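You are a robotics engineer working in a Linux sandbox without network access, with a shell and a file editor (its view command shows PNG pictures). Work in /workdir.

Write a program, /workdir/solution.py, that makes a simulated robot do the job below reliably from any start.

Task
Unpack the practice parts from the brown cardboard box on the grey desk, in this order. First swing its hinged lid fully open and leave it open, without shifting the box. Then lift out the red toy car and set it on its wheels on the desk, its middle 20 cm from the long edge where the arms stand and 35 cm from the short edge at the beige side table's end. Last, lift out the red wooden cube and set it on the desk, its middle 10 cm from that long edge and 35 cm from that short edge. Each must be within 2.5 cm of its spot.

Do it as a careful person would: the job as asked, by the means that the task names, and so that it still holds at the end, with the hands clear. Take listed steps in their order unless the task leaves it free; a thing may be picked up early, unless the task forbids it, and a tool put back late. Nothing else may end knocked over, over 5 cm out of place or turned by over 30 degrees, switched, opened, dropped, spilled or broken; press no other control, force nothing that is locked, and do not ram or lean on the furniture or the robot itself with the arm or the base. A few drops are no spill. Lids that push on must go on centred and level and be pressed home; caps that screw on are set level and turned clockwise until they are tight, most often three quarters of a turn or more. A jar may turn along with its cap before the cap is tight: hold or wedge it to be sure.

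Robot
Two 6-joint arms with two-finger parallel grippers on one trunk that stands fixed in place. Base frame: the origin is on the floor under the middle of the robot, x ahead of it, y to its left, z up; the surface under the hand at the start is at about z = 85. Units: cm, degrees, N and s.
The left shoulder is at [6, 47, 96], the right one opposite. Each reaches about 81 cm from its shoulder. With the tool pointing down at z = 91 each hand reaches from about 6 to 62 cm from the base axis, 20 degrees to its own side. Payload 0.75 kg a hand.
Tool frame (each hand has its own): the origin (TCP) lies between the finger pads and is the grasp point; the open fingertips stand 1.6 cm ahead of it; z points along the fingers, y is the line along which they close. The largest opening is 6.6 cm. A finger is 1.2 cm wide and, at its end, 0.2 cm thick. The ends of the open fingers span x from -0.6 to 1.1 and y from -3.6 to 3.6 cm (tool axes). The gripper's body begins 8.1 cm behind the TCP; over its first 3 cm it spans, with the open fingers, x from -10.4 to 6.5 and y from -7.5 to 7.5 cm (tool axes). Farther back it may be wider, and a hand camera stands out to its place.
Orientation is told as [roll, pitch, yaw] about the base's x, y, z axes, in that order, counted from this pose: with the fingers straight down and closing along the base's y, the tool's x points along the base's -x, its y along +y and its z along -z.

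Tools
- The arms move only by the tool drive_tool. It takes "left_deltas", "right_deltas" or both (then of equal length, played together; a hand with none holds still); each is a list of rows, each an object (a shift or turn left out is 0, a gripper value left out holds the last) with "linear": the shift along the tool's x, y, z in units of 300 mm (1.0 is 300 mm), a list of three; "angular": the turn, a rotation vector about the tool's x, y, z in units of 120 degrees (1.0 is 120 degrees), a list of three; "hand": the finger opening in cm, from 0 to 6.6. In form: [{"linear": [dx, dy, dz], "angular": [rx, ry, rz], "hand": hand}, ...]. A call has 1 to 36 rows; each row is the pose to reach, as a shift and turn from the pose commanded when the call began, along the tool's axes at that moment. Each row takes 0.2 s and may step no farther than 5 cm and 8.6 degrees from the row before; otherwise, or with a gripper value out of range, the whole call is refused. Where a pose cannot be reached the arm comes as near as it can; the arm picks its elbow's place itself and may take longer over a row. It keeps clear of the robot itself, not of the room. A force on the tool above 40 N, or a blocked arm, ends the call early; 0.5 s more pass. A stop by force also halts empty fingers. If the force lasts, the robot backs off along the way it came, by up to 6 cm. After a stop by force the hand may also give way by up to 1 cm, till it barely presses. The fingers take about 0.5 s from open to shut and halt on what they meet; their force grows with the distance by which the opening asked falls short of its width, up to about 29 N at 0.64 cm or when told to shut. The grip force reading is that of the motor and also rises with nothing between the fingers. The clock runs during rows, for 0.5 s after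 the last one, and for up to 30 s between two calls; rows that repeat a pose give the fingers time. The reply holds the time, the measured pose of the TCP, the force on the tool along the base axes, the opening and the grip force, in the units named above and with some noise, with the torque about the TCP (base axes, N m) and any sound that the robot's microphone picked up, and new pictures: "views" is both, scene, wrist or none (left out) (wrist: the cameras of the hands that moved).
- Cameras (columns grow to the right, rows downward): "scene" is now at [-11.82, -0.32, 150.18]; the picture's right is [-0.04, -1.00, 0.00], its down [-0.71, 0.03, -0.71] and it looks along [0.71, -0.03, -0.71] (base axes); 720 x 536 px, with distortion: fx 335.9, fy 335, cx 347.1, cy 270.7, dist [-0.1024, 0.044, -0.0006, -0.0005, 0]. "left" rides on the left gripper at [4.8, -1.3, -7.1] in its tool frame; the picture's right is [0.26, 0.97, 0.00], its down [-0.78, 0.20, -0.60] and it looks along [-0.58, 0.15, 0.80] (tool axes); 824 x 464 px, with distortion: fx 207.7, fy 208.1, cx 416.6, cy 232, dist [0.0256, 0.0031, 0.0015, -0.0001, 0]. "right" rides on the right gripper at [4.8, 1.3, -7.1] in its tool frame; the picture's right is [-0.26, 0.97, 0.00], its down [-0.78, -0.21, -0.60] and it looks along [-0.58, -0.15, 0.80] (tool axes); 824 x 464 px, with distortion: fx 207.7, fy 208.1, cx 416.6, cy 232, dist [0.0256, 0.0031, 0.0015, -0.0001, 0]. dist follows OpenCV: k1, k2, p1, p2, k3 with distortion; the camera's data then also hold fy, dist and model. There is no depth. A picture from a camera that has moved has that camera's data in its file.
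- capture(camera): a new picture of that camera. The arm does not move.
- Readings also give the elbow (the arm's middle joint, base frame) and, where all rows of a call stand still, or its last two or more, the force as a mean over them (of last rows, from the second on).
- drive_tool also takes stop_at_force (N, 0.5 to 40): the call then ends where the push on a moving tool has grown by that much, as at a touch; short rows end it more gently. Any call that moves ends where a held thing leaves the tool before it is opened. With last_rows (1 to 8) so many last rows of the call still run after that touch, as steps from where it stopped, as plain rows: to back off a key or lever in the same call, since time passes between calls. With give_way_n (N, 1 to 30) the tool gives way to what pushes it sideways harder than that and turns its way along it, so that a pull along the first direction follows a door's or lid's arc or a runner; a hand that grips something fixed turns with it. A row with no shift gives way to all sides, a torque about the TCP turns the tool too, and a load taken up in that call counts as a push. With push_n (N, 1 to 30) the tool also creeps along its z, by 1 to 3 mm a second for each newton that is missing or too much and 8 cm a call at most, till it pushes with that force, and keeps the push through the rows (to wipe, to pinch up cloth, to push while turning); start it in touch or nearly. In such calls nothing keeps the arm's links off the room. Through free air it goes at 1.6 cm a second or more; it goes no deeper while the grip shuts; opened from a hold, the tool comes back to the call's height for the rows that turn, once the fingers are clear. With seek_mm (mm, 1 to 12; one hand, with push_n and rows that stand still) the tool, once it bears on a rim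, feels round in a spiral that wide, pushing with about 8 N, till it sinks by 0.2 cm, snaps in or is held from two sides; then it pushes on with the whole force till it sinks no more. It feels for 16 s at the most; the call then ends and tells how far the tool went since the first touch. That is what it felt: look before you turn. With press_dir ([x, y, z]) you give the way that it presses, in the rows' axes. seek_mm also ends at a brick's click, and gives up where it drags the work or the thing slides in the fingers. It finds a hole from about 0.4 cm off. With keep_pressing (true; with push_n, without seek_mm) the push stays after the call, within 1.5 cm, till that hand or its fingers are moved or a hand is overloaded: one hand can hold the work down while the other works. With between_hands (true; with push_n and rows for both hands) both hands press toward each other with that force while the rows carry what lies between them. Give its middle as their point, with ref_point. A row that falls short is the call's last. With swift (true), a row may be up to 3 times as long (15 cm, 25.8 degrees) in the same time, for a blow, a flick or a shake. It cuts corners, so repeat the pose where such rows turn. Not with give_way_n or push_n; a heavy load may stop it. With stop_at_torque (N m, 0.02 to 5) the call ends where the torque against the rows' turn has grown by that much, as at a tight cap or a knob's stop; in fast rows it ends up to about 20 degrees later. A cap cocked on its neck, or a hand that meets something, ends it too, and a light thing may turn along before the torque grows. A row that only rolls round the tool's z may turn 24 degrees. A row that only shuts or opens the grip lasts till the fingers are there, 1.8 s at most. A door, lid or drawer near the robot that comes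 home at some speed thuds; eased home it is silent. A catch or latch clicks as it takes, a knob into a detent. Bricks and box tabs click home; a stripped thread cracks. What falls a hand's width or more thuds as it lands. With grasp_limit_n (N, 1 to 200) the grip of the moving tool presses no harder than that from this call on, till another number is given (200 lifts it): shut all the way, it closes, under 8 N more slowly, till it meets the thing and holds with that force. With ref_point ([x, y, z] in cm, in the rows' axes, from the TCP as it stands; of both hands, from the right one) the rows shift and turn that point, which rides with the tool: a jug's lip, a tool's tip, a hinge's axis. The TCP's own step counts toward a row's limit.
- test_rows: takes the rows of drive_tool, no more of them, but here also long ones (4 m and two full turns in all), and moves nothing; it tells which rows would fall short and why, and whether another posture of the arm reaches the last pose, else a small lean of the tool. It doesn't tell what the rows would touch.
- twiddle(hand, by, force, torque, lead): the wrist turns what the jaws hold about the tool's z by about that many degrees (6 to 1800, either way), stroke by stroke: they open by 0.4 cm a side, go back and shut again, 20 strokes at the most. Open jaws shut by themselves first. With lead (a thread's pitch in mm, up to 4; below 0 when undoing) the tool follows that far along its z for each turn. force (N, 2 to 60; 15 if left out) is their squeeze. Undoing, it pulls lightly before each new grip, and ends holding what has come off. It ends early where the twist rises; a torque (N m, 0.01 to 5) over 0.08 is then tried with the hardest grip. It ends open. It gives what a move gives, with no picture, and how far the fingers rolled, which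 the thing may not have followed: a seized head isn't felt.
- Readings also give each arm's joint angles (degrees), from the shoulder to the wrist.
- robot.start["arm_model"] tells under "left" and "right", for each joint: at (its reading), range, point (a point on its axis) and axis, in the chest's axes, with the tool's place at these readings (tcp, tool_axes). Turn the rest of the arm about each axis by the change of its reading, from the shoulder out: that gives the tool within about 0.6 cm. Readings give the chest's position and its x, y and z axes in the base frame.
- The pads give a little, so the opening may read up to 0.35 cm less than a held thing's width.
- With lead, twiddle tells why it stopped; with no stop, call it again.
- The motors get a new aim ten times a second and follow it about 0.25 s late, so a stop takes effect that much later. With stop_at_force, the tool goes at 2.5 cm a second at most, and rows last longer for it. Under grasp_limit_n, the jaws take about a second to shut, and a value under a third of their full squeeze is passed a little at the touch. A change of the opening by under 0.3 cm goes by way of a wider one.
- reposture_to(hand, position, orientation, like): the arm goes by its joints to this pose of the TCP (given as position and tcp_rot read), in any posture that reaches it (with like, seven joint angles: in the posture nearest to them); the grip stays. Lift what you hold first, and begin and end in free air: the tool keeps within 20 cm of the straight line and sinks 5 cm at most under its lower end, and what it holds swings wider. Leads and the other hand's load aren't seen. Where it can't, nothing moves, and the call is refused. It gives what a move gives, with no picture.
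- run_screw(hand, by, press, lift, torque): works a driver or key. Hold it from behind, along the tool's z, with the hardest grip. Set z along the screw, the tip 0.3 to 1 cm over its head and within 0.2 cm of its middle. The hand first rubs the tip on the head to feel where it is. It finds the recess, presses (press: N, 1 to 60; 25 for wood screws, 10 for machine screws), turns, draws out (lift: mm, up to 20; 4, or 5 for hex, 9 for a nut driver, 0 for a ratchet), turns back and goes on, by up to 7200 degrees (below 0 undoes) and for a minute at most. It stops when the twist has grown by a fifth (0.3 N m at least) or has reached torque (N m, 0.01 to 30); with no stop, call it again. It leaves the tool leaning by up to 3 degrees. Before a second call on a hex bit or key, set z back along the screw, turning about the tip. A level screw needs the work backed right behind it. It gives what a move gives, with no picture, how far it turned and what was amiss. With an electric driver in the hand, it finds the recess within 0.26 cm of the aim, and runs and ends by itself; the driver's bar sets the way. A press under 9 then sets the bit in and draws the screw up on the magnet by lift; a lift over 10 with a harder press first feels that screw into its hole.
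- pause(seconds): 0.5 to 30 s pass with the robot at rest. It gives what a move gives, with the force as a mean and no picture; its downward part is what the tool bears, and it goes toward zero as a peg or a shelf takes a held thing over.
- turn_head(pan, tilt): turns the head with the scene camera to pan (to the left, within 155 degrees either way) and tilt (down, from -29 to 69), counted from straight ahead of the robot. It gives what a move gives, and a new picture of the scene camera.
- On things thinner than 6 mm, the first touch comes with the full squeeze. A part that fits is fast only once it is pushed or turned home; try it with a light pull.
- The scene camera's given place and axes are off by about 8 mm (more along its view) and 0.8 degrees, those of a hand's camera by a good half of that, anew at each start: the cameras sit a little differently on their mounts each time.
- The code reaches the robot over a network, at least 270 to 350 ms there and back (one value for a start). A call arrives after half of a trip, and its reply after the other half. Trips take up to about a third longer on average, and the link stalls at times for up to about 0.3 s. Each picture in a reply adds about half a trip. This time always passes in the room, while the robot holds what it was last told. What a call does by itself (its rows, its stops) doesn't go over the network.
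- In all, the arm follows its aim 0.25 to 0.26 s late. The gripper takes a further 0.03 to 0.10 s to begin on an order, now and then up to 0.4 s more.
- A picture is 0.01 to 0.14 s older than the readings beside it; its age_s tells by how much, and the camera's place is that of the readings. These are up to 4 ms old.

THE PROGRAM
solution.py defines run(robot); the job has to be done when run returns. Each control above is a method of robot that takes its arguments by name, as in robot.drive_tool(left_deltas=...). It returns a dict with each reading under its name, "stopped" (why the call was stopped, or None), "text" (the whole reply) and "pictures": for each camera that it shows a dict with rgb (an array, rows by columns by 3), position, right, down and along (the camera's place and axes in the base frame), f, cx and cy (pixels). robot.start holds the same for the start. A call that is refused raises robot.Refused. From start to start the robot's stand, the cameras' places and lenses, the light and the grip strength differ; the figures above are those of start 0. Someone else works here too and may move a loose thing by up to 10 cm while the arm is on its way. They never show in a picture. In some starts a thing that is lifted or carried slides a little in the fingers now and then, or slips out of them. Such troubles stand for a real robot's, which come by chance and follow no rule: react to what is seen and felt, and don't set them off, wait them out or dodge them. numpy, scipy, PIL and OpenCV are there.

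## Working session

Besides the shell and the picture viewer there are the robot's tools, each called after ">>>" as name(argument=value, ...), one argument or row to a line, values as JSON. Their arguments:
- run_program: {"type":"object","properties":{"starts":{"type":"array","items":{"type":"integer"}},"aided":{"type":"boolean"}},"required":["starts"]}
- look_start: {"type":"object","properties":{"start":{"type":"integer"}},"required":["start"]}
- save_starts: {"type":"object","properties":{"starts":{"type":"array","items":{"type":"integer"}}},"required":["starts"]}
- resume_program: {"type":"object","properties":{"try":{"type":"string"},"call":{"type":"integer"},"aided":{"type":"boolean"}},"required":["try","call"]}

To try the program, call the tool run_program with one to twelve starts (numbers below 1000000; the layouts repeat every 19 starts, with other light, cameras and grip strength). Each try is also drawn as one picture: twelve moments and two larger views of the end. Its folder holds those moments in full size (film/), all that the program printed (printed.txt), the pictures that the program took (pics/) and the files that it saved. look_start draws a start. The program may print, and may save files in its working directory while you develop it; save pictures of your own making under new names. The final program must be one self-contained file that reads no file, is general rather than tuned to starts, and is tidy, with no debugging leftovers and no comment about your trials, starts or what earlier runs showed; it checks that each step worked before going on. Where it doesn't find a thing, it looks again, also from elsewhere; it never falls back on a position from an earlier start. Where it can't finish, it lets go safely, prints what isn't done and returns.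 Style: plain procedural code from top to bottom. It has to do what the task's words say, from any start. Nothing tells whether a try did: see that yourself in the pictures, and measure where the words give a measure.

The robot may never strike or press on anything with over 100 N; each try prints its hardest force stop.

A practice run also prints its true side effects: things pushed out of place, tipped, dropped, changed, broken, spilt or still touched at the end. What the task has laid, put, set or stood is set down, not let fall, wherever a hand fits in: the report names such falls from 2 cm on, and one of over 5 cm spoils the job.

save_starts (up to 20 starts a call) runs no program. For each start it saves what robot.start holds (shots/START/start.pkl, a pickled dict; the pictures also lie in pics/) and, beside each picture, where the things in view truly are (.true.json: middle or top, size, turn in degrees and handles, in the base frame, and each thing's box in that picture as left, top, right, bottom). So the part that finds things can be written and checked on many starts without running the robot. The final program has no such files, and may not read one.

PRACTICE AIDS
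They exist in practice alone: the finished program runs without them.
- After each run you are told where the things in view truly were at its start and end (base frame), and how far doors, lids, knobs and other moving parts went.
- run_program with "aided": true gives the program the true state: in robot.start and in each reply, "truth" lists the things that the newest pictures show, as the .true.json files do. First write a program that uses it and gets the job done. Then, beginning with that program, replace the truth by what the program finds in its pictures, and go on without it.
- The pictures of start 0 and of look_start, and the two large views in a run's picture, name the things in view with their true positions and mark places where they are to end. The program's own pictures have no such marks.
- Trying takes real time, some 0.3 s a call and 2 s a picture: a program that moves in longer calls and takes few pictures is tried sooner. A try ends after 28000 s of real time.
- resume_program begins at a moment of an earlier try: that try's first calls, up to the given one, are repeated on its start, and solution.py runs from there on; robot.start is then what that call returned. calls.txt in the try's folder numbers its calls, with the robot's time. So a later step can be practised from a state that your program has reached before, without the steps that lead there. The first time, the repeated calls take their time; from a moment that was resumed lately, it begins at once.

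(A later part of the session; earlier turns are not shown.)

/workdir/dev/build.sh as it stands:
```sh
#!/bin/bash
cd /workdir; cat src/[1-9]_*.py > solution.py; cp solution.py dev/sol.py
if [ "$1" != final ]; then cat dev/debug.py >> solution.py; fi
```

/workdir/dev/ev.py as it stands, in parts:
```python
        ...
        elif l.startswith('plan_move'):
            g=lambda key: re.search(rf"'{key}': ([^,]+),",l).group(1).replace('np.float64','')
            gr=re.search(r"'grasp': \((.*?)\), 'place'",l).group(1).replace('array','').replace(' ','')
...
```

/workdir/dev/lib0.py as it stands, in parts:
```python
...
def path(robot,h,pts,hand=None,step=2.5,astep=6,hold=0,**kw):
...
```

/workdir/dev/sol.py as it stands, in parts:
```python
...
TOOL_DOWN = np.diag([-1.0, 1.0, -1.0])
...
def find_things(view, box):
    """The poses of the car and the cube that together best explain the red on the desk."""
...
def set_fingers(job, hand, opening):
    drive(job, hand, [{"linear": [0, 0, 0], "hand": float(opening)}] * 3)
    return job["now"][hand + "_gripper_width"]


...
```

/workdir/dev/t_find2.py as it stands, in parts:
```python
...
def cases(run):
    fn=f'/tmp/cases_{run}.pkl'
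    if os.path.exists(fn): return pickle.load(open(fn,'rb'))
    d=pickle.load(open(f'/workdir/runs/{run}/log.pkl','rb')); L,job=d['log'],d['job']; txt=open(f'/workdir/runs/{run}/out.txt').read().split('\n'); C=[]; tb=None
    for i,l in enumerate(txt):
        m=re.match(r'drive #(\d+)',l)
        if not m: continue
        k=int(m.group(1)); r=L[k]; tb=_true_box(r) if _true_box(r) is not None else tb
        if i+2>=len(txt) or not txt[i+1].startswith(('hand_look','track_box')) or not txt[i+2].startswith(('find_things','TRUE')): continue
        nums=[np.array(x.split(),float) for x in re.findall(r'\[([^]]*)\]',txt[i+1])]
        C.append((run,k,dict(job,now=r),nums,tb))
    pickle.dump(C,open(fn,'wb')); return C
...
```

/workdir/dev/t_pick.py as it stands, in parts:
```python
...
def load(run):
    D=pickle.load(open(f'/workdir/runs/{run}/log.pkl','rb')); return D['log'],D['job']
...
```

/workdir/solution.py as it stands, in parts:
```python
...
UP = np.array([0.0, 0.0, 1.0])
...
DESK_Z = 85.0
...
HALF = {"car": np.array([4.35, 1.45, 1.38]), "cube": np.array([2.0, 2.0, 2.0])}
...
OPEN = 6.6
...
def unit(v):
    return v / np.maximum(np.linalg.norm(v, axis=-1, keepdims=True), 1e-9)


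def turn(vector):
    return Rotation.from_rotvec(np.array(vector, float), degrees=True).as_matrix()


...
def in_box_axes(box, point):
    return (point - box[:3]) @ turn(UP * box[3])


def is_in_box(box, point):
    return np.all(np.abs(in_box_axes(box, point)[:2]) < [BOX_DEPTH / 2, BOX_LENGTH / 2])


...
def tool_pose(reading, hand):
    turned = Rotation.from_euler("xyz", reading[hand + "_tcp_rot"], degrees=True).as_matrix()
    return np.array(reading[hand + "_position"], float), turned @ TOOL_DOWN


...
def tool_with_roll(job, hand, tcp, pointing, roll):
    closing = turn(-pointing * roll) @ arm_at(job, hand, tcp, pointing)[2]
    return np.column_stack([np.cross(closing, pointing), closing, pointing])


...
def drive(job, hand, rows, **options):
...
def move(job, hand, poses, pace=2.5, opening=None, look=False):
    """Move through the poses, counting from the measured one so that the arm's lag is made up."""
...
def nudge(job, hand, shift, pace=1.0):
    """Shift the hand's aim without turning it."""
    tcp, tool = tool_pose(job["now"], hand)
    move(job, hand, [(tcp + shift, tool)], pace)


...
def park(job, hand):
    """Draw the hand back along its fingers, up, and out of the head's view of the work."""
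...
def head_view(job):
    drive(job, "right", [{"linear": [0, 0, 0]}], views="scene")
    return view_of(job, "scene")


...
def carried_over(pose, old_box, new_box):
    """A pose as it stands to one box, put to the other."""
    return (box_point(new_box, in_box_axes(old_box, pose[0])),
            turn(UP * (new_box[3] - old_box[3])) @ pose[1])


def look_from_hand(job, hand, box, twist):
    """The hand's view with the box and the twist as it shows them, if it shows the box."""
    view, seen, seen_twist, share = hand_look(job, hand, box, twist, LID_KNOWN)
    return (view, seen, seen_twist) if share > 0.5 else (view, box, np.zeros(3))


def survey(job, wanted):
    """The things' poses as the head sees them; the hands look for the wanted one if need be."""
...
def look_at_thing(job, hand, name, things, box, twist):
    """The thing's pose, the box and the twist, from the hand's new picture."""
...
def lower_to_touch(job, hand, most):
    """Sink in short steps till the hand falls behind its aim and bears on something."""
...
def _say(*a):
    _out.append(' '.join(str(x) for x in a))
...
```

```bash
cd /workdir; python3 dev/ev.py 023_start17 023_start10 | sed -E 's/ up1.0//g; s/\/0( |$)/ /g; s/np.float64//g' | awk '/==/{p=0;print} /DROPPED/{p=1} p' | cut -c1-150
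```

```text
== 023_start17
DROPPED
#57 see car[-2.71 -4.68 1.78] yaw-69 cube[2.9 7.21 2.35] yaw17 | car[32.5,3.0,87.0]/-69 cube[33.3,16.1,87.4]/-70 
  #57 plan 'right' c (8.49) o (4.14) ([35.,3.,88.1]),([-0.55,0.48,-0.69]),([0.84,0.33,-0.44])
#58 see car[-2.5 -4.52 1.78] yaw-69 cube[2.89 7.69 2.35] yaw18 | car[32.5,3.0,87.0]/-69 cube[33.3,16.1,87.4]/-70 
  #58 plan 'right' c (12.12) o (4.14) ([33.7,2.4,88.9]),([-0.54,0.48,-0.69]),([0.84,0.32,-0.44])
  #63 BOX [ 33.5   8.4 -69. ] r n6 [34.4, 2.69, 90.35]  w4.08
#85 see car[ 0.9 -18.8  1.38] yaw-131 cube[3.01 7.28 2.35] yaw21 | car[40.9,-8.7,86.6]/-126 cube[33.3,16.2,87.4]/-69 
  #85 plan 'left' c (3.42) o (6.4) ([34.4,16.3,87.6]),([0.6,0.24,-0.77]),([0.37,-0.93,0.])
#86 see cube[2.95 7.32 2.35] yaw23 | car[40.9,-8.7,86.6]/-126 cube[33.3,16.2,87.4]/-69 
  #86 plan 'left' c (4.87) o (5.6) ([32.3,15.9,87.9]),([0.46,0.2,-0.87]),([0.39,-0.92,0.])
DROPPED
#99 see car[ 0.81 -18.82  1.38] yaw-131 cube[-2.29 12.24 2.35] yaw104 | car[40.9,-8.7,86.6]/-126 cube[26.7,18.9,87.4]/-71 
  #99 plan 'left' c (10.61) o (4.7) ([28.8,18.8,88.7]),([0.11,-0.41,-0.91]),([0.97,0.25,0.])
#100 see cube[-2.44 12.25 2.35] yaw19 | car[40.9,-8.7,86.6]/-126 cube[26.7,18.9,87.4]/-71 
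  #100 plan 'left' c (17.73) o (4.7) ([26.9,18.9,90.2]),([0.14,-0.4,-0.91]),([0.94,0.34,0.])
  #107 BOX [ 32.9   8.7 -69. ] l n8 [26.56, 19.04, 95.58]  w3.89
#121 see car[ 1.13 -19.19  1.38] yaw-129 cube[ -8.16 -18.   1.95] yaw4 | car[40.9,-8.7,86.6]/-126 cube[31.7,-10.9,87.0]/-85 
== 023_start10
DROPPED
#34 see car[ 3.27 -5.27 1.78] yaw-91 cube[0.25 7.19 2.35] yaw-0 | car[38.9,4.4,87.5]/-90/31 cube[36.1,16.8,87.4]/-90 
  #34 plan 'right' c (5.52) o (4.14) ([38.7,5.3,88.5]),([0.43,0.25,-0.87]),([-0.9,0.02,-0.44])
#35 see car[ 3.28 -5.22 1.78] yaw-90 cube[-0.05 6.98 2.36] yaw1 | car[38.9,4.4,87.5]/-90/31 cube[36.1,16.8,87.4]/-90 
  #35 plan 'right' c (10.14) o (4.14) ([38.5,4.7,88.7]),([0.42,0.27,-0.87]),([-0.9,-0.03,-0.44])
  #40 BOX [ 36.3   9.8 -89. ] r n3 [38.34, 4.87, 88.83]  w4.1
#58 see car[ 3.98 -24.57  1.38] yaw-105 cube[0.24 7.14 2.35] yaw-0 | car[40.7,-14.6,86.6]/-105 cube[36.2,16.8,87.4]/-89 
  #58 plan 'left' c (1.08) o (6.4) ([36.7,17.6,88.1]),([0.5,-0.,-0.87]),([0.01,1.,0.])
#59 see car[ 2.16 -18.24  3.22] yaw103 up0.8 cube[0.04 6.85 2.36] yaw2 | car[40.7,-14.6,86.6]/-105 cube[36.2,16.8,87.4]/-89 
  #59 plan 'left' c (1.53) o (6.4) ([36.5,17.6,88.3]),([0.5,0.02,-0.87]),([-0.04,1.,0.])
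DROPPED
#71 see car[ 3.95 -24.58  1.38] yaw-104 cube[ 2.71 12.41 2.35] yaw-4 | car[40.7,-14.6,86.6]/-105 cube[38.7,22.1,87.4]/-90 
  #71 plan 'left' c (12.03) o (4.7) ([38.9,22.3,88.7]),([0.04,0.5,-0.87]),([-1.,0.07,0.])
#72 see cube[ 2.49 12.31 2.35] yaw1 | car[40.7,-14.6,86.6]/-105 cube[38.7,22.1,87.4]/-90 
  #72 plan 'left' c (17.41) o (4.7) ([38.2,22.2,89.6]),([-0.01,0.57,-0.82]),([-1.,-0.02,0.])
  #78 BOX [ 36.9  10.2 -92. ] l n3 [38.36, 22.79, 91.17]  w0.0
  #79 BOX [ 37.8  10.2 -93. ] l n3 [38.28, 22.84, 91.06]  w4.64
#81 see car[ 4.27 -24.72  1.38] yaw-104 cube[ 2.87 12.65 2.35] yaw-11 | car[40.7,-14.6,86.6]/-105 cube[41.5,22.5,87.4]/-93 
  #81 plan 'left' c (12.31) o (4.7) ([41.5,22.6,88.7]),([0.11,0.56,-0.82]),([-0.98,0.19,0.])
#82 see cube[ 2.88 12.54 2.35] yaw1 | car[40.7,-14.6,86.6]/-105 cube[41.5,22.5,87.4]/-93 
  #82 plan 'left' c (19.21) o (4.7) ([40.5,22.5,89.6]),([0.57,-0.,-0.82]),([0.01,1.,0.])
#83 see cube[ 2.86 12.4  2.35] yaw84 | car[40.7,-14.6,86.6]/-105 cube[41.5,22.5,87.4]/-93 
  #83 plan 'left' c (18.55) o (4.7) ([41.8,23.1,89.5]),([0.57,-0.06,-0.82]),([0.1,0.99,-0.])
  #89 BOX [ 38.    8.8 -93. ] l n3 [42.28, 23.14, 90.91]  w0.0
  #90 BOX [ 37.9  10.  -94. ] l n3 [42.04, 22.6, 90.95]  w4.64
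  #91 BOX [ 37.6  10.6 -93. ] l n13 [28.32, 39.7, 106.83]  w4.68
#92 see car[ 4.21 -25.18  1.37] yaw-105 cube[ 2.89 12.62 2.35] yaw-5 | car[40.7,-14.6,86.6]/-105 cube[41.1,22.9,87.4]/-93 
  #92 plan 'left' c (12.81) o (4.7) ([41.2,23.1,88.7]),([0.04,0.5,-0.87]),([-1.,0.08,0.])
#93 see cube[ 2.79 12.54 2.35] yaw-0 | car[40.7,-14.6,86.6]/-105 cube[41.1,22.9,87.4]/-93 
  #93 plan 'left' c (18.57) o (4.7) ([40.7,23.3,89.6]),([-0.,0.57,-0.82]),([-1.,-0.,0.])
  #99 BOX [ 38.5  11.1 -95. ] l n3 [40.68, 23.64, 91.17]  w0.0
  #100 BOX [ 39.4  11.3 -98. ] l n3 [40.7, 23.74, 91.09]  w4.72
#102 see car[ 4.71 -25.68  1.38] yaw-104 cube[ 2.84 12.67 2.35] yaw-12 | car[40.7,-14.6,86.6]/-105 cube[43.9,23.3,87.4]/-98 
  #102 plan 'left' c (12.63) o (4.7) ([44.,23.6,89.8]),([0.1,0.49,-0.87]),([-0.98,0.21,0.])
#103 see cube[ 2.86 12.52 2.35] yaw-4 | car[40.7,-14.6,86.6]/-105 cube[43.9,23.3,87.4]/-98 
  #103 plan 'left' c (18.8) o (4.7) ([43.6,23.7,89.6]),([0.04,0.57,-0.82]),([-1.,0.06,-0.])
  #109 BOX [  40.4   11.5 -100. ] l n3 [43.88, 24.34, 91.18]  w0.0
  #110 BOX [  41.3   11.5 -103. ] l n3 [43.81, 24.39, 91.08]  w4.68
#112 see car[ 5.31 -25.91  1.38] yaw-104 cube[ 2.82 12.44 2.35] yaw74 | car[40.7,-14.6,86.6]/-105 cube[46.9,23.0,87.4]/-103 
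  #112 plan 'left' c (12.67) o (4.7) ([47.2,24.,89.8]),([-0.16,-0.55,-0.82]),([0.96,-0.27,0.])
#113 see car[ 5.48 -22.27  1.68] yaw-106 up-0.4 cube[ 2.99 12.49 2.35] yaw-12 | car[40.7,-14.6,86.6]/-105 cube[46.9,23.0,87.4]/-103 
  #113 plan 'left' c (18.91) o (4.7) ([47.,24.1,90.1]),([-0.11,-0.56,-0.82]),([0.98,-0.2,0.])
#117 see car[ 5.32 -25.9  1.38] yaw-104 cube[ 2.92 12.54 2.35] yaw72 | car[40.7,-14.6,86.6]/-105 cube[46.9,23.0,87.4]/-103 
  #117 plan 'left' c (12.76) o (4.7) ([47.,23.3,88.7]),([0.15,0.48,-0.87]),([-0.95,0.3,0.])
#118 see cube[ 2.81 12.56 2.35] yaw-10 | car[40.7,-14.6,86.6]/-105 cube[46.9,23.0,87.4]/-103 
  #118 plan 'left' c (18.61) o (4.7) ([46.4,23.3,89.6]),([0.09,0.57,-0.82]),([-0.99,0.16,0.])
  #124 BOX [  42.3   11.8 -106. ] l n3 [46.73, 23.88, 91.07]  w0.0
  #125 BOX [  43.2   11.8 -109. ] l n3 [46.59, 23.91, 90.97]  w4.64
#127 see car[ 6.19 -26.14  1.38] yaw-104 cube[ 2.78 12.46 2.35] yaw70 | car[40.7,-14.6,86.6]/-105 cube[50.0,22.7,87.4]/-109 
  #127 plan 'left' c (12.47) o (4.7) ([50.4,24.2,88.7]),([-0.17,-0.47,-0.87]),([0.94,-0.34,0.])
#128 see car[ 6.25 -25.34  1.38] yaw-103 cube[ 3.14 12.38 2.35] yaw-28 | car[40.7,-14.6,86.6]/-105 cube[50.0,22.7,87.4]/-109 
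#130 see car[ 6.2 -26.12  1.38] yaw-104 cube[ 2.81 12.5  2.35] yaw-19 | car[40.7,-14.6,86.6]/-105 cube[50.0,22.7,87.4]/-109 
```

```bash
cd /workdir; python3 dev/ev.py 023_start17 | sed -E 's/ up1.0//g; s/\/0( |$)/ /g; s/np.float64//g' | awk '/DROPPED/{exit} 1' | cut -c1-150; cat > dev/dr.sh <<'E'
#!/bin/bash
# dr.sh RUN from to [what to keep: car|cube]
awk -v a=$2 -v b=$3 '/^drive/{k=substr($2,2)+0; if(k>=a&&k<=b)print}' /workdir/runs/$1/out.txt | sed -E 's/^drive //; s/ t[0-9.]+ / /; s/ L1[45][0-9.]+//; s/, /,/g; s/\.0\b//g' | sed -E "s/ ${4:-none}\[[^ ]*//" | cut -c1-170
E
chmod +x dev/dr.sh; dev/dr.sh 023_start17 28 46 cube; echo; dev/dr.sh 023_start10 73 79 car
```

```text
== 023_start17
#1 see  | 
  #11 BOX [ 35.9  14.9 -90. ] l n3 [30.45, 14.99, 91.68]  w6.6
  #18 BOX [ 36.3  14.9 -90. ] l n3 [50.56, 13.75, 96.43]  w6.59
#21 see car[-0.01 -6.18 1.78] yaw-91 cube[0.25 7.12 2.35] yaw-1 | car[36.2,8.8,87.0]/-90 cube[36.2,21.9,87.4]/-90 
  #21 plan 'right' c (2.77) o (4.04) ([37.9,8.8,87.7]),([0.01,0.64,-0.77]),([-1.,0.02,0.])
#22 see car[-0.03 -6.13 1.77] yaw-91 cube[-0.05 7.05 2.35] yaw0 | car[36.2,8.8,87.0]/-90 cube[36.2,21.9,87.4]/-90 
  #22 plan 'right' c (4.06) o (4.04) ([36.6,8.5,88.2]),([0.01,0.57,-0.82]),([-1.,0.01,0.])
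  #30 BOX [ 35.9  14.9 -91. ] r n19 [28.07, -37.74, 108.07]  w0.0
#31 see car[-3.31 -4.52 1.78] yaw-89 cube[0.32 7.13 2.35] yaw-1 | car[33.1,10.7,87.0]/-88 cube[36.1,21.9,87.4]/-90 
  #31 plan 'right' c (8.44) o (4.14) ([35.5,9.5,88.5]),([-0.35,0.64,-0.69]),([-0.9,-0.01,0.44])
#32 see car[-2.83 -4.29 1.77] yaw-88 cube[0.  7.16 2.35] yaw-2 | car[33.1,10.7,87.0]/-88 cube[36.1,21.9,87.4]/-90 
  #32 plan 'right' c (12.39) o (4.14) ([34.5,8.9,88.8]),([-0.36,0.63,-0.69]),([0.9,0.04,-0.44])
#34 see car[-2.82 -4.17 1.78] yaw-89 cube[-0.05 7.16 2.35] yaw-2 | car[33.1,10.7,87.0]/-88 cube[36.1,21.9,87.4]/-90 
  #34 plan 'right' c (11.18) o (4.14) ([34.4,8.8,89.]),([-0.35,0.63,-0.69]),([0.9,0.02,-0.44])
  #38 BOX [ 36.4  15.2 -90. ] r n3 [35.36, 8.71, 90.58]  w4.08
  #40 BOX [ 34.7  15.  -83. ] r n3 [35.05, 9.3, 90.46]  w0.0
  #41 BOX [ 31.9  13.1 -70. ] r n3 [34.69, 9.55, 90.17]  w4.14
  #42 BOX [ 33.6   8.5 -68. ] r n26 [29.68, -30.69, 106.52]  w4.12
#44 see car[-3.15 -2.63 1.78] yaw-66 cube[2.97 7.28 2.35] yaw34 | car[32.0,5.0,87.0]/-68 cube[33.6,16.3,87.4]/-68 
  #44 plan 'right' c (12.48) o (3.87) ([34.4,4.4,88.1]),([-0.4,0.45,-0.8]),([-0.89,-0.4,0.22])
#45 see car[-2.9 -2.63 1.78] yaw-68 cube[2.97 7.47 2.35] yaw24 | car[32.0,5.0,87.0]/-68 cube[33.6,16.3,87.4]/-68 
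  #45 plan 'right' c (15.9) o (3.87) ([32.6,5.,88.8]),([-0.37,0.39,-0.84]),([-0.9,-0.37,0.22])
  #50 BOX [ 33.1   8.3 -70. ] r n4 [32.65, 5.21, 88.9]  w3.89
#28 r n3 [36.49,8.77,88.38] [0.8,-37.2,88.8] F[-6.5,-9.9,2.5] w2.81  car[36.1,8.9,87]/-90/0 B[36.1,14.9]/-90
#29 r n9 [36.49,8.71,93.22] [2,-35.2,87.9] F[-0.5,-2.2,-8.8] w2.81  car[36.2,8.8,91.8]/-91/2 B[36.1,14.9]/-90
#30 r n19 [28.07,-37.74,108.07] [1.3,-0.8,22.5] F[11.6,6.7,6.1] w0  car[33.1,10.7,87]/-88/0 B[35.9,14.9]/-91
#31 r n1 [28.04,-37.78,108.04] [1.2,-0.7,22.4] F[10.7,5.5,3.9] w0  car[33.1,10.7,87]/-88/0 B[35.9,14.9]/-91
#32 r n20 [37.75,5.07,98.35] [31.8,-34.8,70.4] F[-20.5,-21.4,-5.4] w6.6  car[33.1,10.7,87]/-88/0 B[35.9,14.9]/-91
#33 r n26 [36.93,5.35,98.58] [-13.7,44.9,-78.8] F[4.5,3,3.2] w6.6  car[33.1,10.7,87]/-88/0 B[35.9,14.9]/-91
#34 r n5 [36.79,5.44,98.47] [-32.5,35.2,-107.5] F[10.7,10.7,4.3] w6.6  car[33.1,10.7,87]/-88/0 B[35.9,14.9]/-91
#35 r n3 [35.85,6.35,95.26] [-35.9,37.5,-110.2] F[13,11.7,3.9] w4.1  car[33.1,10.7,87]/-88/0 B[35.9,14.9]/-91
#36 r n3 [35.57,7.05,94.52] [-34.5,39,-108.8] F[-1.2,-2.9,4.3] w4.1  car[33.1,10.7,87]/-88/0 B[35.9,14.9]/-91
#37 r n6 [35.12,7.95,91.22] [-34.8,39,-108.7] F[-15.6,-19.4,4.8] w4.1  car[33.2,10.7,87.4]/-88/3 B[36.1,14.9]/-91
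#38 r n3 [35.36,8.71,90.58] [-34.7,38.9,-109.3] F[-14.9,-21.7,8.5] w4.08  car[33.6,11,88.3]/-88/10 B[36.4,15.2]/-90
#39 r n5 [35.4,9.09,90.55] [-34.1,40,-108.9] F[-4.8,-12.2,16.3] w4.07  car[33.6,11.2,88.3]/-87/10 B[36.4,15.5]/-90
#40 r n3 [35.05,9.3,90.46] [-33.7,40.4,-107.8] F[7,1.4,16.7] w0  car[32.2,11.6,88.4]/-84/11 B[34.7,15]/-83
#41 r n3 [34.69,9.55,90.17] [-33.8,40.6,-107.4] F[10.1,9.7,16.6] w4.14  car[29.8,10.7,89.3]/-71/20 B[31.9,13.1]/-70
#42 r n26 [29.68,-30.69,106.52] [4.8,5.9,6.8] F[11.7,8.6,4.4] w4.12  car[32,5,87]/-68/0 B[33.6,8.5]/-68
#43 r n3 [28.23,-37.17,107.79] [-0.9,3.5,21.9] F[11.7,5.6,5.8] w4.12  car[32,5,87]/-68/0 B[33.6,8.5]/-68
#44 r n1 [28.21,-37.23,107.74] [-1,3.6,21.9] F[11.2,6.7,5.4] w4.12  car[32,5,87]/-68/0 B[33.6,8.5]/-68
#45 r n19 [36.51,1.48,98.15] [15.3,-33,105] F[-22.4,-22.2,-6.6] w6.6  car[32,5,87]/-68/0 B[33.6,8.5]/-68
#46 r n4 [33.95,3.82,95.45] [14.8,-32.8,106] F[4.4,4.5,5.2] w3.9  car[32,5,87]/-68/0 B[33.6,8.5]/-68

#73 l n3 [38.26,20.16,96.13] [-0.1,-37,91.8] F[-12.7,17.4,-3.1] w4.68  cube[38.7,22.1,87.4]/-90/0 B[36.3,9.8]/-89
#74 l n3 [38.1,20.58,93.98] [-0.1,-37.2,91.2] F[8.4,-11.6,2] w4.68  cube[38.7,22.1,87.4]/-90/0 B[36.3,9.8]/-89
#75 l n5 [38.21,21.95,91.28] [-0.4,-37.5,91.4] F[11.5,-15.7,-1.5] w4.68  cube[38.7,22.1,87.4]/-90/0 B[36.3,9.8]/-89
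#76 l n2 [38.18,22.38,91.11] [-2.2,-36.6,92] F[11.6,-17.4,5] w4.72  cube[38.7,22.3,87.4]/-90/0 B[36.3,9.8]/-89
#77 l n4 [38.39,22.52,91.02] [-3.2,-35.7,93] F[7.9,-14.8,17.4] w4.72  cube[38.8,22.4,87.5]/-90/3 B[36.3,9.9]/-89
#78 l n3 [38.36,22.79,91.17] [-2.9,-35.4,93] F[2.6,-6.1,17.4] w0  cube[40.2,22.6,87.4]/-92/0 B[36.9,10.2]/-92
#79 l n3 [38.28,22.84,91.06] [-2.7,-35.4,93.2] F[-2.3,-0.5,14.6] w4.64  cube[41.5,22.5,87.4]/-93/0 B[37.8,10.2]/-93
```

```bash
cd /workdir; sed -n '30,36p' runs/023_start17/calls.txt | cut -c1-150; sed -n '70,76p' runs/023_start10/calls.txt | cut -c1-150
cat > dev/resume.sh <<'E'
#!/bin/bash
# resume.sh 'RUN1 RUN2' scen.py : a build that takes its calibration from one of these tries
cd /workdir; bash dev/build.sh
python3 - "$1" <<'P'
import sys,pickle,base64
J=[]
for r in sys.argv[1].split():
    d=pickle.load(open(f'runs/{r}/log.pkl','rb')); j=d['job']; j['key']=d['log'][0]['chest position'],d['log'][1]['pictures']['scene']['f'] if 'scene' in d['log'][1].get('pictures',{}) else 0
    J.append(j)
open('solution.py','a').write(f'''
import base64 as _b64
_JOBS = _pk.loads(_b64.b64decode({base64.b64encode(pickle.dumps(J))!r}))
def calibrate(job):
    head = job['robot'].drive_tool(right_deltas=[{{"linear": [0, 0, 0]}}], views="scene"); job['now'] = head
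    j = min(_JOBS, key=lambda j: abs(j['key'][1] - head['pictures']['scene']['f']))
    for k in ('tint', 'mount', 'box', 'spots', 'level', 'shoulder'): job[k] = j[k]
    job['handled'] = {{'lid'}}; job['box'][4] = 150.
    box = [t for t in head.get('truth') or [] if t['name'] == 'cardboard mailer box']
    if box: job['box'][:2], job['box'][3] = box[0]['centre'][:2], box[0]['yaw'] + 90
def find_box_and_spots(job): pass
''')
P
[ -n "$2" ] && cat dev/$2 >> solution.py; python3 -c "import solution"
E
cat > dev/scenD.py <<'E'

def unpack(job):
    seen = survey(job, 'car'); name = 'car' if is_in_box(job['box'], seen['car'][0]) else 'cube'
    box, twist = np.r_[job["box"][:2], DESK_Z, job["box"][3:]], np.zeros(3)
    things = {o: carried_over(p, job["box"], box) for o, p in seen.items()}
    hand = job['busy'] = 'left'
    top = things[name][0] + UP * HALF[name][2]
    tool = tool_with_roll(job, hand, top, unit(-UP + [0.2, 0, 0]), 0)
    move(job, hand, [(top + 10 * UP, tool)], opening=OPEN, look=True)
    view, box, twist = look_from_hand(job, hand, box, twist)
    things = {o: carried_over(p, job["box"], box) for o, p in seen.items()}
    things[name], box, twist = look_at_thing(job, hand, name, things, box, twist)
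    move(job, hand, [(things[name][0] + 7 * UP, tool)], opening=OPEN, look=True)
    things[name], box, twist = look_at_thing(job, hand, name, things, box, twist)
    mid, ax = things[name]; at = in_box_axes(box, mid)
    way = turn(UP * box[3]) @ np.array([-at[0], np.clip(at[1], -9.5, 9.5) - at[1], 0])
    top = mid + ax @ ([-0.7, 0, 1.38] if name == 'car' else [0, 0, 2]) - unit(way) * (0.3 if name == 'car' else 1.0)
    _say('top', top, way)
    tcp = top - turn(twist) @ tool @ [0.35, 0, 1.6]
    move(job, hand, [(tcp + 2.5 * UP, tool)], opening=0)
    move(job, hand, [(tcp + 1.0 * UP, tool)], 0.5)
    lower_to_touch(job, hand, 3)
    t = tool_pose(job['now'], hand)[1]
    for _ in range(3):
        rows = [{'linear': (way * s / 3 @ t / 30).tolist()} for s in np.linspace(0, 1, 6)]
        drive(job, hand, rows, push_n=1, press_dir=(-UP @ t).tolist())
    nudge(job, hand, 3 * UP); park(job, hand); head_view(job)
E
bash dev/resume.sh "023_start17 023_start10" scenD.py
```

```text
30 92.0 s drive_tool
31 94.7 s drive_tool
32 97.4 s drive_tool
33 102.3 s drive_tool
34 103.3 s drive_tool
35 116.2 s drive_tool
36 131.6 s drive_tool
70 206.4 s drive_tool
71 208.0 s drive_tool
72 211.4 s drive_tool
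73 212.4 s drive_tool
74 231.9 s drive_tool
75 244.9 s drive_tool
76 247.3 s drive_tool
```

>>> resume_program(
  try="023_start17",
  call=33,
  aided=true,
)

```text
start 17: the program ran to its end; ended at 140 s after 18 calls; force stops 0; side effects: car red was dropped, not set down; toy car was let fall 10 cm into its place; picture: runs/024_start17/film.png
truly, at the start (base frame, cm): mailer box lid middle [34.4, 15.0, 89.3], turned to -0.0 degrees (shut 0.0, open 150.0); grey desk front strip top [33.5, 25.0, 85.0], turned -90.0 degrees; cardboard mailer box middle [35.5, 15.0, 87.2], turned -90.0 degrees; pendant reset key middle [60.2, 6.6, 89.7], slid to -0.0 (shut 0.0, open 0.2); teach pendant middle [64.9, 8.7, 88.1], turned -89.0 degrees
truly, at the end (base frame, cm): mailer box lid middle [48.0, 15.7, 93.1], turned to 150.0 degrees (shut 0.0, open 150.0); toy car middle [35.4, 10.6, 87.0], turned -86.0 degrees; grey desk front strip top [33.5, 25.0, 85.0], turned -90.0 degrees; wooden cube middle [37.3, 22.1, 87.4], turned -87.0 degrees; cardboard mailer box middle [37.6, 15.1, 87.2], turned -87.0 degrees; toy car wheel middle [35.2, 13.3, 86.1], turned to -64.3 degrees (shut 0.0, open 360.0); toy car wheel middle [35.6, 8.0, 86.1], turned to 69.4 degrees (shut 0.0, open 360.0); board eraser middle [56.0, 66.5, 86.5], turned -6.0 degrees
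truly, parts that move: mailer box lid turns from 0 (shut) to 150 (open) degrees: -0 at the start, -0 to 150 on the way, 150 at the end; pendant reset key slides from 0 (shut) to 2 (open) mm: -0 at the start, -0 to -0 on the way, -0 at the end; pendant teach switch turns from 0 (shut) to 70 (open) degrees: 0 at the start, 0 to 0 on the way, 0 at the end; emergency stop button slides from 0 (shut) to 4 (open) mm: 0 at the start, 0 to 0 on the way, 0 at the end; laptop space bar slides from 0 (shut) to 2 (open) mm: -0 at the start, -0 to -0 on the way, -0 at the end; toy car wheel turns from 0 (shut) to 360 (open) degrees: -74.9 at the start, -74.9 to -74.9 on the way, -74.9 at the end; toy car wheel turns from 0 (shut) to 360 (open) degrees: 58.3 at the start, 58.3 to 58.3 on the way, 58.3 at the end; toy car wheel turns from 0 (shut) to 360 (open) degrees: -69.9 at the start, -69.9 to -69.9 on the way, -69.9 at the end
Done: the lid is open, and the car and the cube are on their spots.
```

>>> resume_program(
  try="023_start10",
  call=73,
  aided=true,
)

```text
start 10: the program ran to its end; ended at 247 s after 17 calls; force stops 0; side effects: wooden cube was let fall 2 cm into its place; picture: runs/025_start10/film.png
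truly, at the start (base frame, cm): mailer box lid middle [34.4, 10.0, 89.3], turned to -0.0 degrees (shut 0.0, open 150.0); grey desk front strip top [33.5, 20.0, 85.0], turned -90.0 degrees; cardboard mailer box middle [35.5, 10.0, 87.2], turned -90.0 degrees; pendant reset key middle [60.2, 1.6, 89.7], slid to -0.0 (shut 0.0, open 0.2); teach pendant middle [64.9, 3.7, 88.1], turned -89.0 degrees
truly, at the end (base frame, cm): mailer box lid middle [46.7, 9.9, 93.1], turned to 150.0 degrees (shut 0.0, open 150.0); toy car middle [40.7, -14.6, 86.6], turned -105.0 degrees; grey desk front strip top [33.5, 20.0, 85.0], turned -90.0 degrees; wooden cube middle [36.0, 20.1, 87.4], turned -90.0 degrees; toy car wheel middle [40.1, -17.2, 85.7], turned to 11.9 degrees (shut 0.0, open 360.0); toy car wheel middle [41.4, -12.1, 85.7], turned to 6.5 degrees (shut 0.0, open 360.0); cardboard mailer box middle [36.2, 9.8, 87.2], turned -89.0 degrees; board eraser middle [56.0, 61.5, 86.5], turned -6.0 degrees
truly, parts that move: mailer box lid turns from 0 (shut) to 150 (open) degrees: -0 at the start, -0 to 150 on the way, 150 at the end; pendant reset key slides from 0 (shut) to 2 (open) mm: -0 at the start, -0 to -0 on the way, -0 at the end; pendant teach switch turns from 0 (shut) to 70 (open) degrees: 0 at the start, 0 to 0 on the way, 0 at the end; emergency stop button slides from 0 (shut) to 4 (open) mm: 0 at the start, 0 to 0 on the way, 0 at the end; laptop space bar slides from 0 (shut) to 2 (open) mm: -0 at the start, -0 to -0 on the way, -0 at the end; toy car wheel turns from 0 (shut) to 360 (open) degrees: 11.9 at the start, 11.9 to 11.9 on the way, 11.9 at the end; toy car wheel turns from 0 (shut) to 360 (open) degrees: 6.5 at the start, 6.5 to 6.5 on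 the way, 6.5 at the end
Done: the lid is open, and the car and the cube are on their spots.
```

```bash
cd /workdir; dev/dr.sh 024_start17 3 17 cube; grep ^top runs/024_start17/out.txt; echo; dev/dr.sh 025_start10 3 16 car; grep ^top runs/025_start10/out.txt; ls runs/024_start17/pics | head -20
```

```text
#3 l n1 [32.16,10.87,91.88] [10.1,-5,-62.1] F[3.9,-5.1,4.7] w0  car[33.1,10.7,87]/-88/0 B[35.9,14.9]/-91
#4 l n3 [32.22,10.67,91.08] [10,-5.7,-62.1] F[2,-2.2,6] w0  car[33.1,10.7,87]/-88/0 B[35.9,14.9]/-91
#5 l n1 [32.22,10.64,90.81] [10,-5.7,-62] F[2.3,-3.1,6.3] w0  car[33.1,10.7,87]/-88/0 B[35.9,14.9]/-91
#6 l n1 [32.21,10.64,90.46] [10,-5.7,-62] F[2,-3.1,5.6] w0  car[33.1,10.7,87]/-88/0 B[35.9,14.9]/-91
#7 l n1 [32.19,10.68,90.11] [10,-5.7,-61.9] F[1.6,-2.4,5.8] w0  car[33.1,10.7,87]/-88/0 B[35.9,14.9]/-91
#8 l n1 [32.21,10.59,89.85] [10,-5.9,-62] F[1.8,-2.2,8.2] w0  car[33.1,10.6,87]/-88/0 B[35.9,14.9]/-91
#9 l n1 [32.22,10.42,89.82] [10.1,-6.4,-62.1] F[3.1,-7.3,12.8] w0  car[33.1,10.4,87]/-88/0 B[35.9,14.9]/-91
#10 l n1 [32.24,10.38,89.82] [10.1,-6.5,-62.2] F[0.4,-0.8,8.1] w0  car[33.2,10.4,87]/-88/0 B[35.9,14.9]/-91
#11 l n6 [32.62,10.39,89.82] [9.8,-6.3,-62.4] F[-12.3,11.9,5] w0  car[33.5,10.4,87]/-88/0 B[36.2,14.9]/-90
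#12 l n6 [33.55,10.29,89.8] [9.9,-6.4,-62.5] F[-12.4,10.9,5.6] w0  car[34.4,10.3,87]/-87/0 B[36.9,15]/-89
#13 l n6 [34.49,10.2,89.8] [9.9,-6.4,-62.5] F[-11.6,11,6.9] w0  car[35.4,10.3,87]/-86/0 B[37.6,15.1]/-87
#14 l n4 [34.85,10.74,90.96] [9.9,-4.1,-62.1] F[-3.7,5.2,-5.8] w0  car[35.4,10.6,87]/-86/0 B[37.6,15.1]/-87
#15 l n17 [28.34,40.05,108.12] [-1.3,-0.7,-18.2] F[10.4,-4.3,5.7] w0  car[35.4,10.6,87]/-86/0 B[37.6,15.1]/-87
#16 r n1 [27.79,-37.97,108.06] [1.2,-0.7,22.2] F[2.8,1.6,0.8] w0  car[35.4,10.6,87]/-86/0 B[37.6,15.1]/-87
top [32.37 11.19 88.11] [ 2.94 -0.09  0.  ]

#3 l n1 [39.4,22.82,93.2] [7.9,-8.3,-45.2] F[-1.5,-0.6,3.9] w0  cube[38.7,22.1,87.4]/-90/0 B[36.3,9.8]/-89
#4 l n4 [39.62,22.72,91.61] [7.8,-8.2,-45.4] F[1.5,-2.5,6.6] w0  cube[38.7,22.1,87.4]/-90/0 B[36.3,9.8]/-89
#5 l n1 [39.67,22.82,91.26] [7.8,-8.2,-45.3] F[2.1,-2.5,6.1] w0  cube[38.7,22.1,87.4]/-90/0 B[36.3,9.8]/-89
#6 l n1 [39.75,22.85,90.96] [7.8,-8.3,-45.3] F[1.2,-2.8,9] w0  cube[38.7,22.1,87.4]/-90/0 B[36.3,9.8]/-89
#7 l n1 [39.84,22.85,90.92] [8.1,-8.6,-45.1] F[-3.8,2.3,10.3] w0  cube[38.7,22,87.4]/-90/0 B[36.3,9.8]/-89
#8 l n1 [39.89,22.84,90.92] [8.3,-8.7,-45.1] F[0.6,-0.8,15.1] w0  cube[38.8,22,87.4]/-90/0 B[36.3,9.8]/-89
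#9 l n1 [39.87,22.87,90.93] [8.4,-8.6,-45.1] F[-3.7,3.7,3.5] w0  cube[38.8,22.1,87.4]/-90/0 B[36.3,9.8]/-89
#10 l n6 [39.49,22.45,90.92] [8.6,-8.5,-45] F[5.7,1.4,7.4] w0  cube[38.4,21.6,87.4]/-90/0 B[36.3,9.8]/-89
#11 l n6 [38.77,21.73,90.9] [8.7,-8.3,-45] F[6.6,0.7,6.3] w0  cube[37.7,20.9,87.4]/-90/0 B[36.3,9.8]/-89
#12 l n6 [37.86,20.85,90.9] [8.7,-8.2,-45] F[8.2,0.7,7.2] w0  cube[36.8,20,87.4]/-90/0 B[36.2,9.8]/-89
#13 l n4 [37.01,20.93,92.03] [8.1,-5.5,-44.7] F[0.7,1.8,-10.2] w0  cube[36,20.1,87.4]/-90/0 B[36.2,9.8]/-89
#14 l n13 [28.41,39.81,108.62] [-1.2,-1.5,-18.1] F[11,-4.4,5.8] w0  cube[36,20.1,87.4]/-90/0 B[36.2,9.8]/-89
#15 r n1 [27.91,-37.93,107.85] [-0.3,1,21.8] F[1.5,0.7,-0.3] w4.1  cube[36,20.1,87.4]/-90/0 B[36.2,9.8]/-89
top [39.66 23.17 89.09] [-2.62 -2.59  0.  ]
049_scene.json
049_scene.png
050_scene.json
050_scene.png
051_left.json
051_left.png
053_left.json
053_left.png
070_scene.json
070_scene.png
```

```bash
cd /workdir; python3 - <<'E'
import pickle,cv2,numpy as np,sys,json,glob
sys.path.insert(0,'dev')
from sol import *
tiles=[]
for run,ks in (('022_start3',[112,113,168]),('022_start2',[66,67]),('023_start17',[35,36,47]),('022_start4',[70,71,72,95,96])):
    L=pickle.load(open(f'runs/{run}/log.pkl','rb'))['log']
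    for k in ks:
        if k>=len(L): continue
        for cam,p in (L[k].get('pictures') or {}).items():
            if cam=='scene': continue
            im=p['rgb']; r,g,b=np.moveaxis(im.astype(int),2,0); m=(r>1.7*g)&(r>g+30)
            n,lab,st,c=cv2.connectedComponentsWithStats(cv2.dilate(np.uint8(m),np.ones((9,9))))
            if n<2: continue
            j=1+st[1:,4].argmax(); cx,cy=c[j]; h=max(st[j,2],st[j,3])*0.62+5
            t=cv2.getRectSubPix(np.ascontiguousarray(im),(int(2*h),int(2*h)),(float(cx),float(cy))); t=cv2.resize(t,(330,330),interpolation=cv2.INTER_CUBIC)
            cv2.putText(t,f'{run[4:]} {k}',(4,16),0,0.5,(255,255,0),1); tiles.append(t)
tiles=tiles[:12]
while len(tiles)%4: tiles.append(np.zeros_like(tiles[0]))
cv2.imwrite('pics/carshape.png',np.vstack([np.hstack(tiles[i:i+4]) for i in range(0,len(tiles),4)])[:,:,::-1])
E
```

```text
(no output)
```

View /workdir/pics/carshape.png

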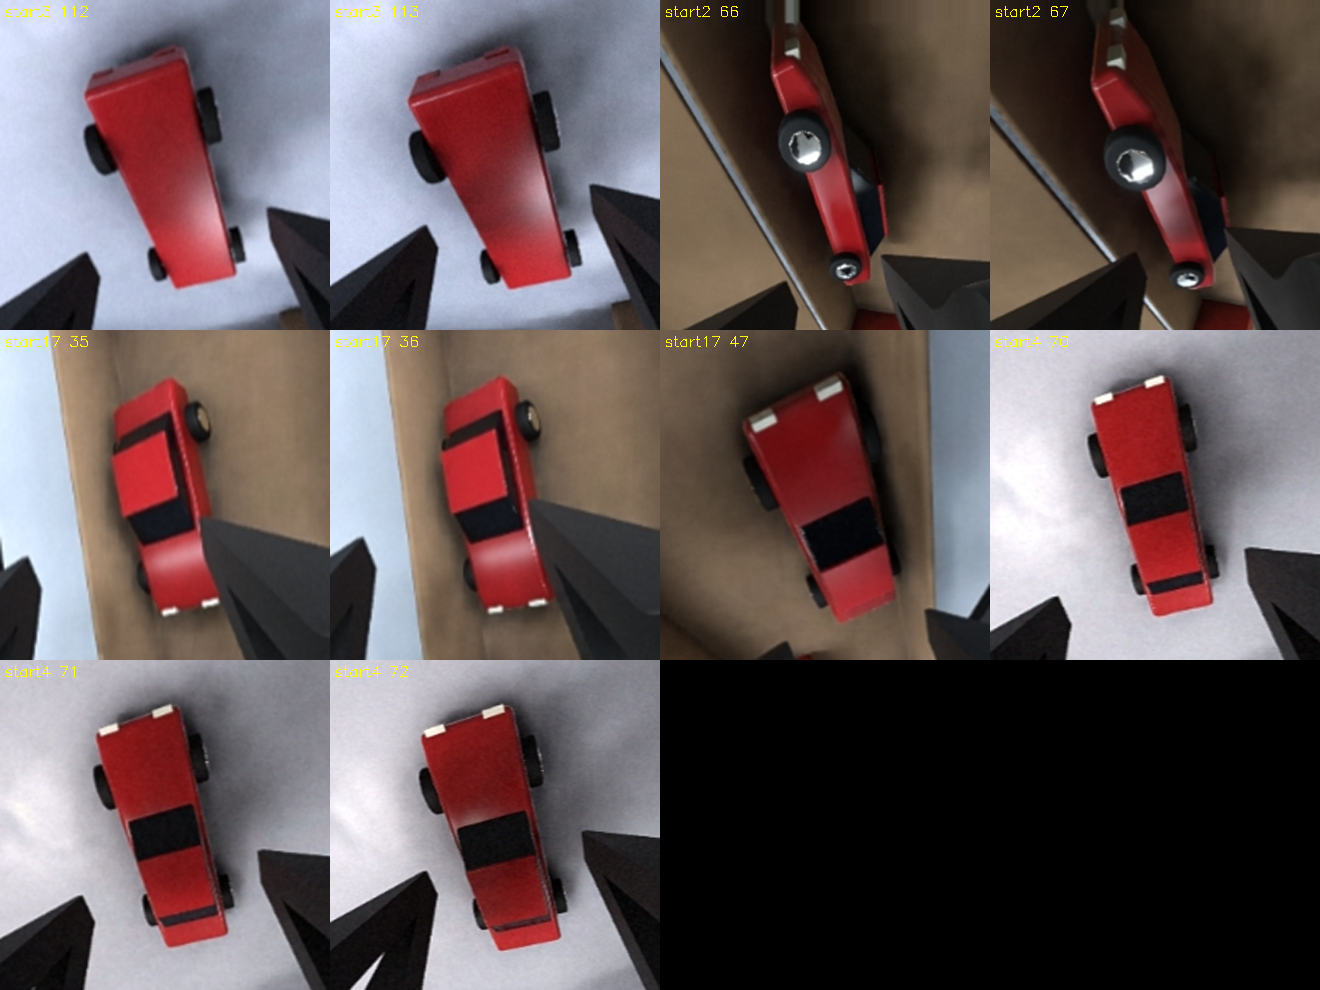

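```bash
cd /workdir; cat > dev/scenD2.py <<'E'

def unpack(job):
    seen = survey(job, 'car'); name = 'car'
    box, twist = np.r_[job["box"][:2], DESK_Z, job["box"][3:]], np.zeros(3)
    things = {o: carried_over(p, job["box"], box) for o, p in seen.items()}
    hand = job['busy'] = 'left'
    top = things[name][0] + UP * HALF[name][2]
    tool = TOOL_DOWN
    move(job, hand, [(top + 10 * UP, tool)], opening=OPEN, look=True)
    view, box, twist = look_from_hand(job, hand, box, twist)
    things = {o: carried_over(p, job["box"], box) for o, p in seen.items()}
    things.update(find_things(view, box))
    for up in (7, 5):
        move(job, hand, [(things[name][0] + up * UP, turn(twist).T @ tool)], opening=OPEN, look=True)
        things[name], box, twist = look_at_thing(job, hand, name, things, box, twist)
    mid, ax = things[name]; at = in_box_axes(box, mid)
    way = turn(UP * box[3]) @ np.array([-at[0], 0, 0])
    top = mid + ax @ [-0.6, 0, 0.55] + unit(way) * 0.2
    _say('top', top, way, ax[:, 0])
    tcp = top - tool @ [0.35, 0, 1.6]; asked = turn(twist).T @ tool
    move(job, hand, [(tcp + 1.5 * UP, asked)], 0.6, opening=5.6)
    move(job, hand, [(tcp + 0.5 * UP, asked)], 0.5)
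    move(job, hand, [(tcp, asked)], 0.5)
    drive(job, hand, [{'linear': [0, 0, 0], 'hand': 0}] * 6, grasp_limit_n=6)
    nudge(job, hand, 1.5 * UP, 0.5); nudge(job, hand, 1.5 * UP, 0.5); nudge(job, hand, way, 0.5)
    drive(job, hand, [{'linear': [0, 0, 0], 'hand': 0}] * 6, grasp_limit_n=200)
    nudge(job, hand, 3 * UP, 1); nudge(job, hand, -3 * UP, 1)
    lower_to_touch(job, hand, 4); set_fingers(job, hand, 5.5)
    nudge(job, hand, 3 * UP); park(job, hand); head_view(job)
E
bash dev/resume.sh "023_start17 023_start10" scenD2.py
```

```text
(no output)
```

>>> resume_program(
  try="023_start17",
  call=33,
  aided=true,
)

```text
start 17: the program ran to its end; ended at 169 s after 30 calls; force stops 0; side effects: car red was dropped, not set down; toy car was let fall 10 cm into its place; picture: runs/026_start17/film.png
truly, at the start (base frame, cm): mailer box lid middle [34.4, 15.0, 89.3], turned to -0.0 degrees (shut 0.0, open 150.0); grey desk front strip top [33.5, 25.0, 85.0], turned -90.0 degrees; cardboard mailer box middle [35.5, 15.0, 87.2], turned -90.0 degrees; pendant reset key middle [60.2, 6.6, 89.7], slid to -0.0 (shut 0.0, open 0.2); teach pendant middle [64.9, 8.7, 88.1], turned -89.0 degrees
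truly, at the end (base frame, cm): mailer box lid middle [46.3, 14.8, 93.1], turned to 150.0 degrees (shut 0.0, open 150.0); toy car middle [33.0, 11.1, 87.0], turned -88.0 degrees; grey desk front strip top [33.5, 25.0, 85.0], turned -90.0 degrees; wooden cube middle [36.0, 21.9, 87.4], turned -91.0 degrees; cardboard mailer box middle [35.9, 15.0, 87.2], turned -91.0 degrees; toy car wheel middle [33.0, 13.7, 86.1], turned to -98.4 degrees (shut 0.0, open 360.0); toy car wheel middle [33.1, 8.4, 86.1], turned to 40.3 degrees (shut 0.0, open 360.0); board eraser middle [56.0, 66.5, 86.5], turned -6.0 degrees
truly, parts that move: mailer box lid turns from 0 (shut) to 150 (open) degrees: -0 at the start, -0 to 150 on the way, 150 at the end; pendant reset key slides from 0 (shut) to 2 (open) mm: -0 at the start, -0 to -0 on the way, -0 at the end; toy car wheel turns from 0 (shut) to 360 (open) degrees: -74.9 at the start, -75.5 to -74.9 on the way, -75.5 at the end; toy car wheel turns from 0 (shut) to 360 (open) degrees: 58.3 at the start, 57.7 to 58.3 on the way, 57.7 at the end; pendant teach switch turns from 0 (shut) to 70 (open) degrees: 0 at the start, 0 to 0 on the way, 0 at the end; emergency stop button slides from 0 (shut) to 4 (open) mm: 0 at the start, 0 to 0 on the way, 0 at the end; toy car wheel turns from 0 (shut) to 360 (open) degrees: -62 at the start, -62 to -62 on the way, -62 at the end; toy car wheel turns from 0 (shut) to 360 (open) degrees: 75.6 at the start, 75.6 to 75.6 on the way, 75.6 at the end
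Done: the lid is open, and the car and the cube are on their spots.
```

```bash
cd /workdir; dev/dr.sh 026_start17 3 30 cube; grep ^top runs/026_start17/out.txt
```

```text
#3 l n3 [32.89,10.29,91.82] [-1.9,1.8,-0.6] F[2.5,-1.6,6.3] w6.6  car[33.1,10.7,87]/-88/0 B[35.9,14.9]/-91
#4 l n3 [33.19,10.64,90.45] [-1.9,1.4,-1] F[0.8,-2.5,6.7] w5.6  car[33.1,10.7,87]/-88/0 B[35.9,14.9]/-91
#5 l n3 [33.4,10.89,89.52] [-2.3,1.1,-0.8] F[0.9,-3.6,6.1] w5.6  car[33.1,10.7,87]/-88/0 B[35.9,14.9]/-91
#6 l n2 [33.41,10.97,88.98] [-2,1.3,-0.5] F[0.7,-0.8,4.6] w5.6  car[33.1,10.7,87]/-88/0 B[35.9,14.9]/-91
#7 l n6 [33.45,10.99,88.98] [-2,1.1,-0.5] F[3.8,-5,9.1] w4.46  car[33.1,10.5,87]/-88/0 B[35.9,14.9]/-91
#8 l n4 [33.31,11.35,89.42] [-0.6,1.9,-0.4] F[-0.8,3.2,4.4] w3.31  car[33.1,11,87]/-88/0 B[35.9,14.9]/-91
#9 l n4 [33.16,11.42,90.08] [0.1,2.6,-0.3] F[4.6,-6.5,-4.5] w1.91  car[33,11.1,87]/-88/0 B[35.9,15]/-91
#10 l n6 [35.93,11.14,91.64] [-1.5,1.3,-0.3] F[-12.2,13.4,-1.4] w0  car[33,11.1,87]/-88/0 B[35.9,15]/-91
#11 l n6 [35.98,11.12,91.66] [-1.6,1.3,-0.3] F[-11.2,11.5,-1.5] w0  car[33,11.1,87]/-88/0 B[35.9,15]/-91
#12 l n4 [35.94,11.17,93.4] [-0.4,2.3,-0.4] F[-4.9,4.1,-6.7] w0  car[33,11.1,87]/-88/0 B[35.9,15]/-91
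#13 l n4 [36.21,10.95,92.11] [-1.8,1.1,-0.4] F[1.5,-2.9,6.4] w0  car[33,11.1,87]/-88/0 B[35.9,15]/-91
#14 l n1 [36.2,10.96,91.77] [-1.8,1.1,-0.3] F[1.8,-2.9,5.9] w0  car[33,11.1,87]/-88/0 B[35.9,15]/-91
#15 l n1 [36.21,10.97,91.33] [-1.8,1.1,-0.3] F[1.9,-2.9,5.7] w0  car[33,11.1,87]/-88/0 B[35.9,15]/-91
#16 l n1 [36.25,10.93,91.05] [-1.8,1.1,-0.3] F[1.1,-2.6,5.7] w0  car[33,11.1,87]/-88/0 B[35.9,15]/-91
#17 l n1 [36.24,10.93,90.73] [-1.8,1.1,-0.3] F[2.1,-2.3,5.6] w0  car[33,11.1,87]/-88/0 B[35.9,15]/-91
#18 l n1 [36.22,10.94,90.35] [-1.8,1.1,-0.3] F[2.7,-3.6,6.2] w0  car[33,11.1,87]/-88/0 B[35.9,15]/-91
#19 l n1 [36.27,10.96,90.02] [-1.7,1.1,-0.3] F[2.8,-3.1,5.5] w0  car[33,11.1,87]/-88/0 B[35.9,15]/-91
#20 l n1 [36.29,10.92,89.67] [-1.8,1.1,-0.3] F[2.1,-3.4,5.5] w0  car[33,11.1,87]/-88/0 B[35.9,15]/-91
#21 l n1 [36.33,10.85,89.26] [-1.8,1.1,-0.3] F[1.6,-2.9,6.8] w0  car[33,11.1,87]/-88/0 B[35.9,15]/-91
#22 l n1 [36.28,10.94,88.97] [-1.8,1.1,-0.3] F[1.4,-2.4,6.2] w0  car[33,11.1,87]/-88/0 B[35.9,15]/-91
#23 l n1 [36.31,10.9,88.58] [-1.8,1.1,-0.3] F[1.9,-3.6,6.1] w0  car[33,11.1,87]/-88/0 B[35.9,15]/-91
#24 l n1 [36.3,10.91,88.16] [-1.8,1.1,-0.2] F[2.3,-1.9,5.8] w0  car[33,11.1,87]/-88/0 B[35.9,15]/-91
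#25 l n3 [36.31,10.94,88.02] [-1.6,1,-0.2] F[-1.9,3.7,3] w5.46  car[33,11.1,87]/-88/0 B[35.9,15]/-91
#26 l n4 [35.95,11.34,89.01] [0.3,2.7,-0.3] F[-1.1,1.5,-7.9] w5.46  car[33,11.1,87]/-88/0 B[35.9,15]/-91
#27 l n17 [28.12,40,108.37] [-1.7,-1.4,-17.8] F[10.8,-3.6,5.1] w5.46  car[33,11.1,87]/-88/0 B[35.9,15]/-91
#28 r n1 [27.76,-38.03,108.12] [1.2,-0.8,22.1] F[1.9,1.5,0.1] w0  car[33,11.1,87]/-88/0 B[35.9,15]/-91
top [33.02 10.89 87.4 ] [ 2.79 -0.08  0.  ] [ 0.05 -1.    0.  ]
```

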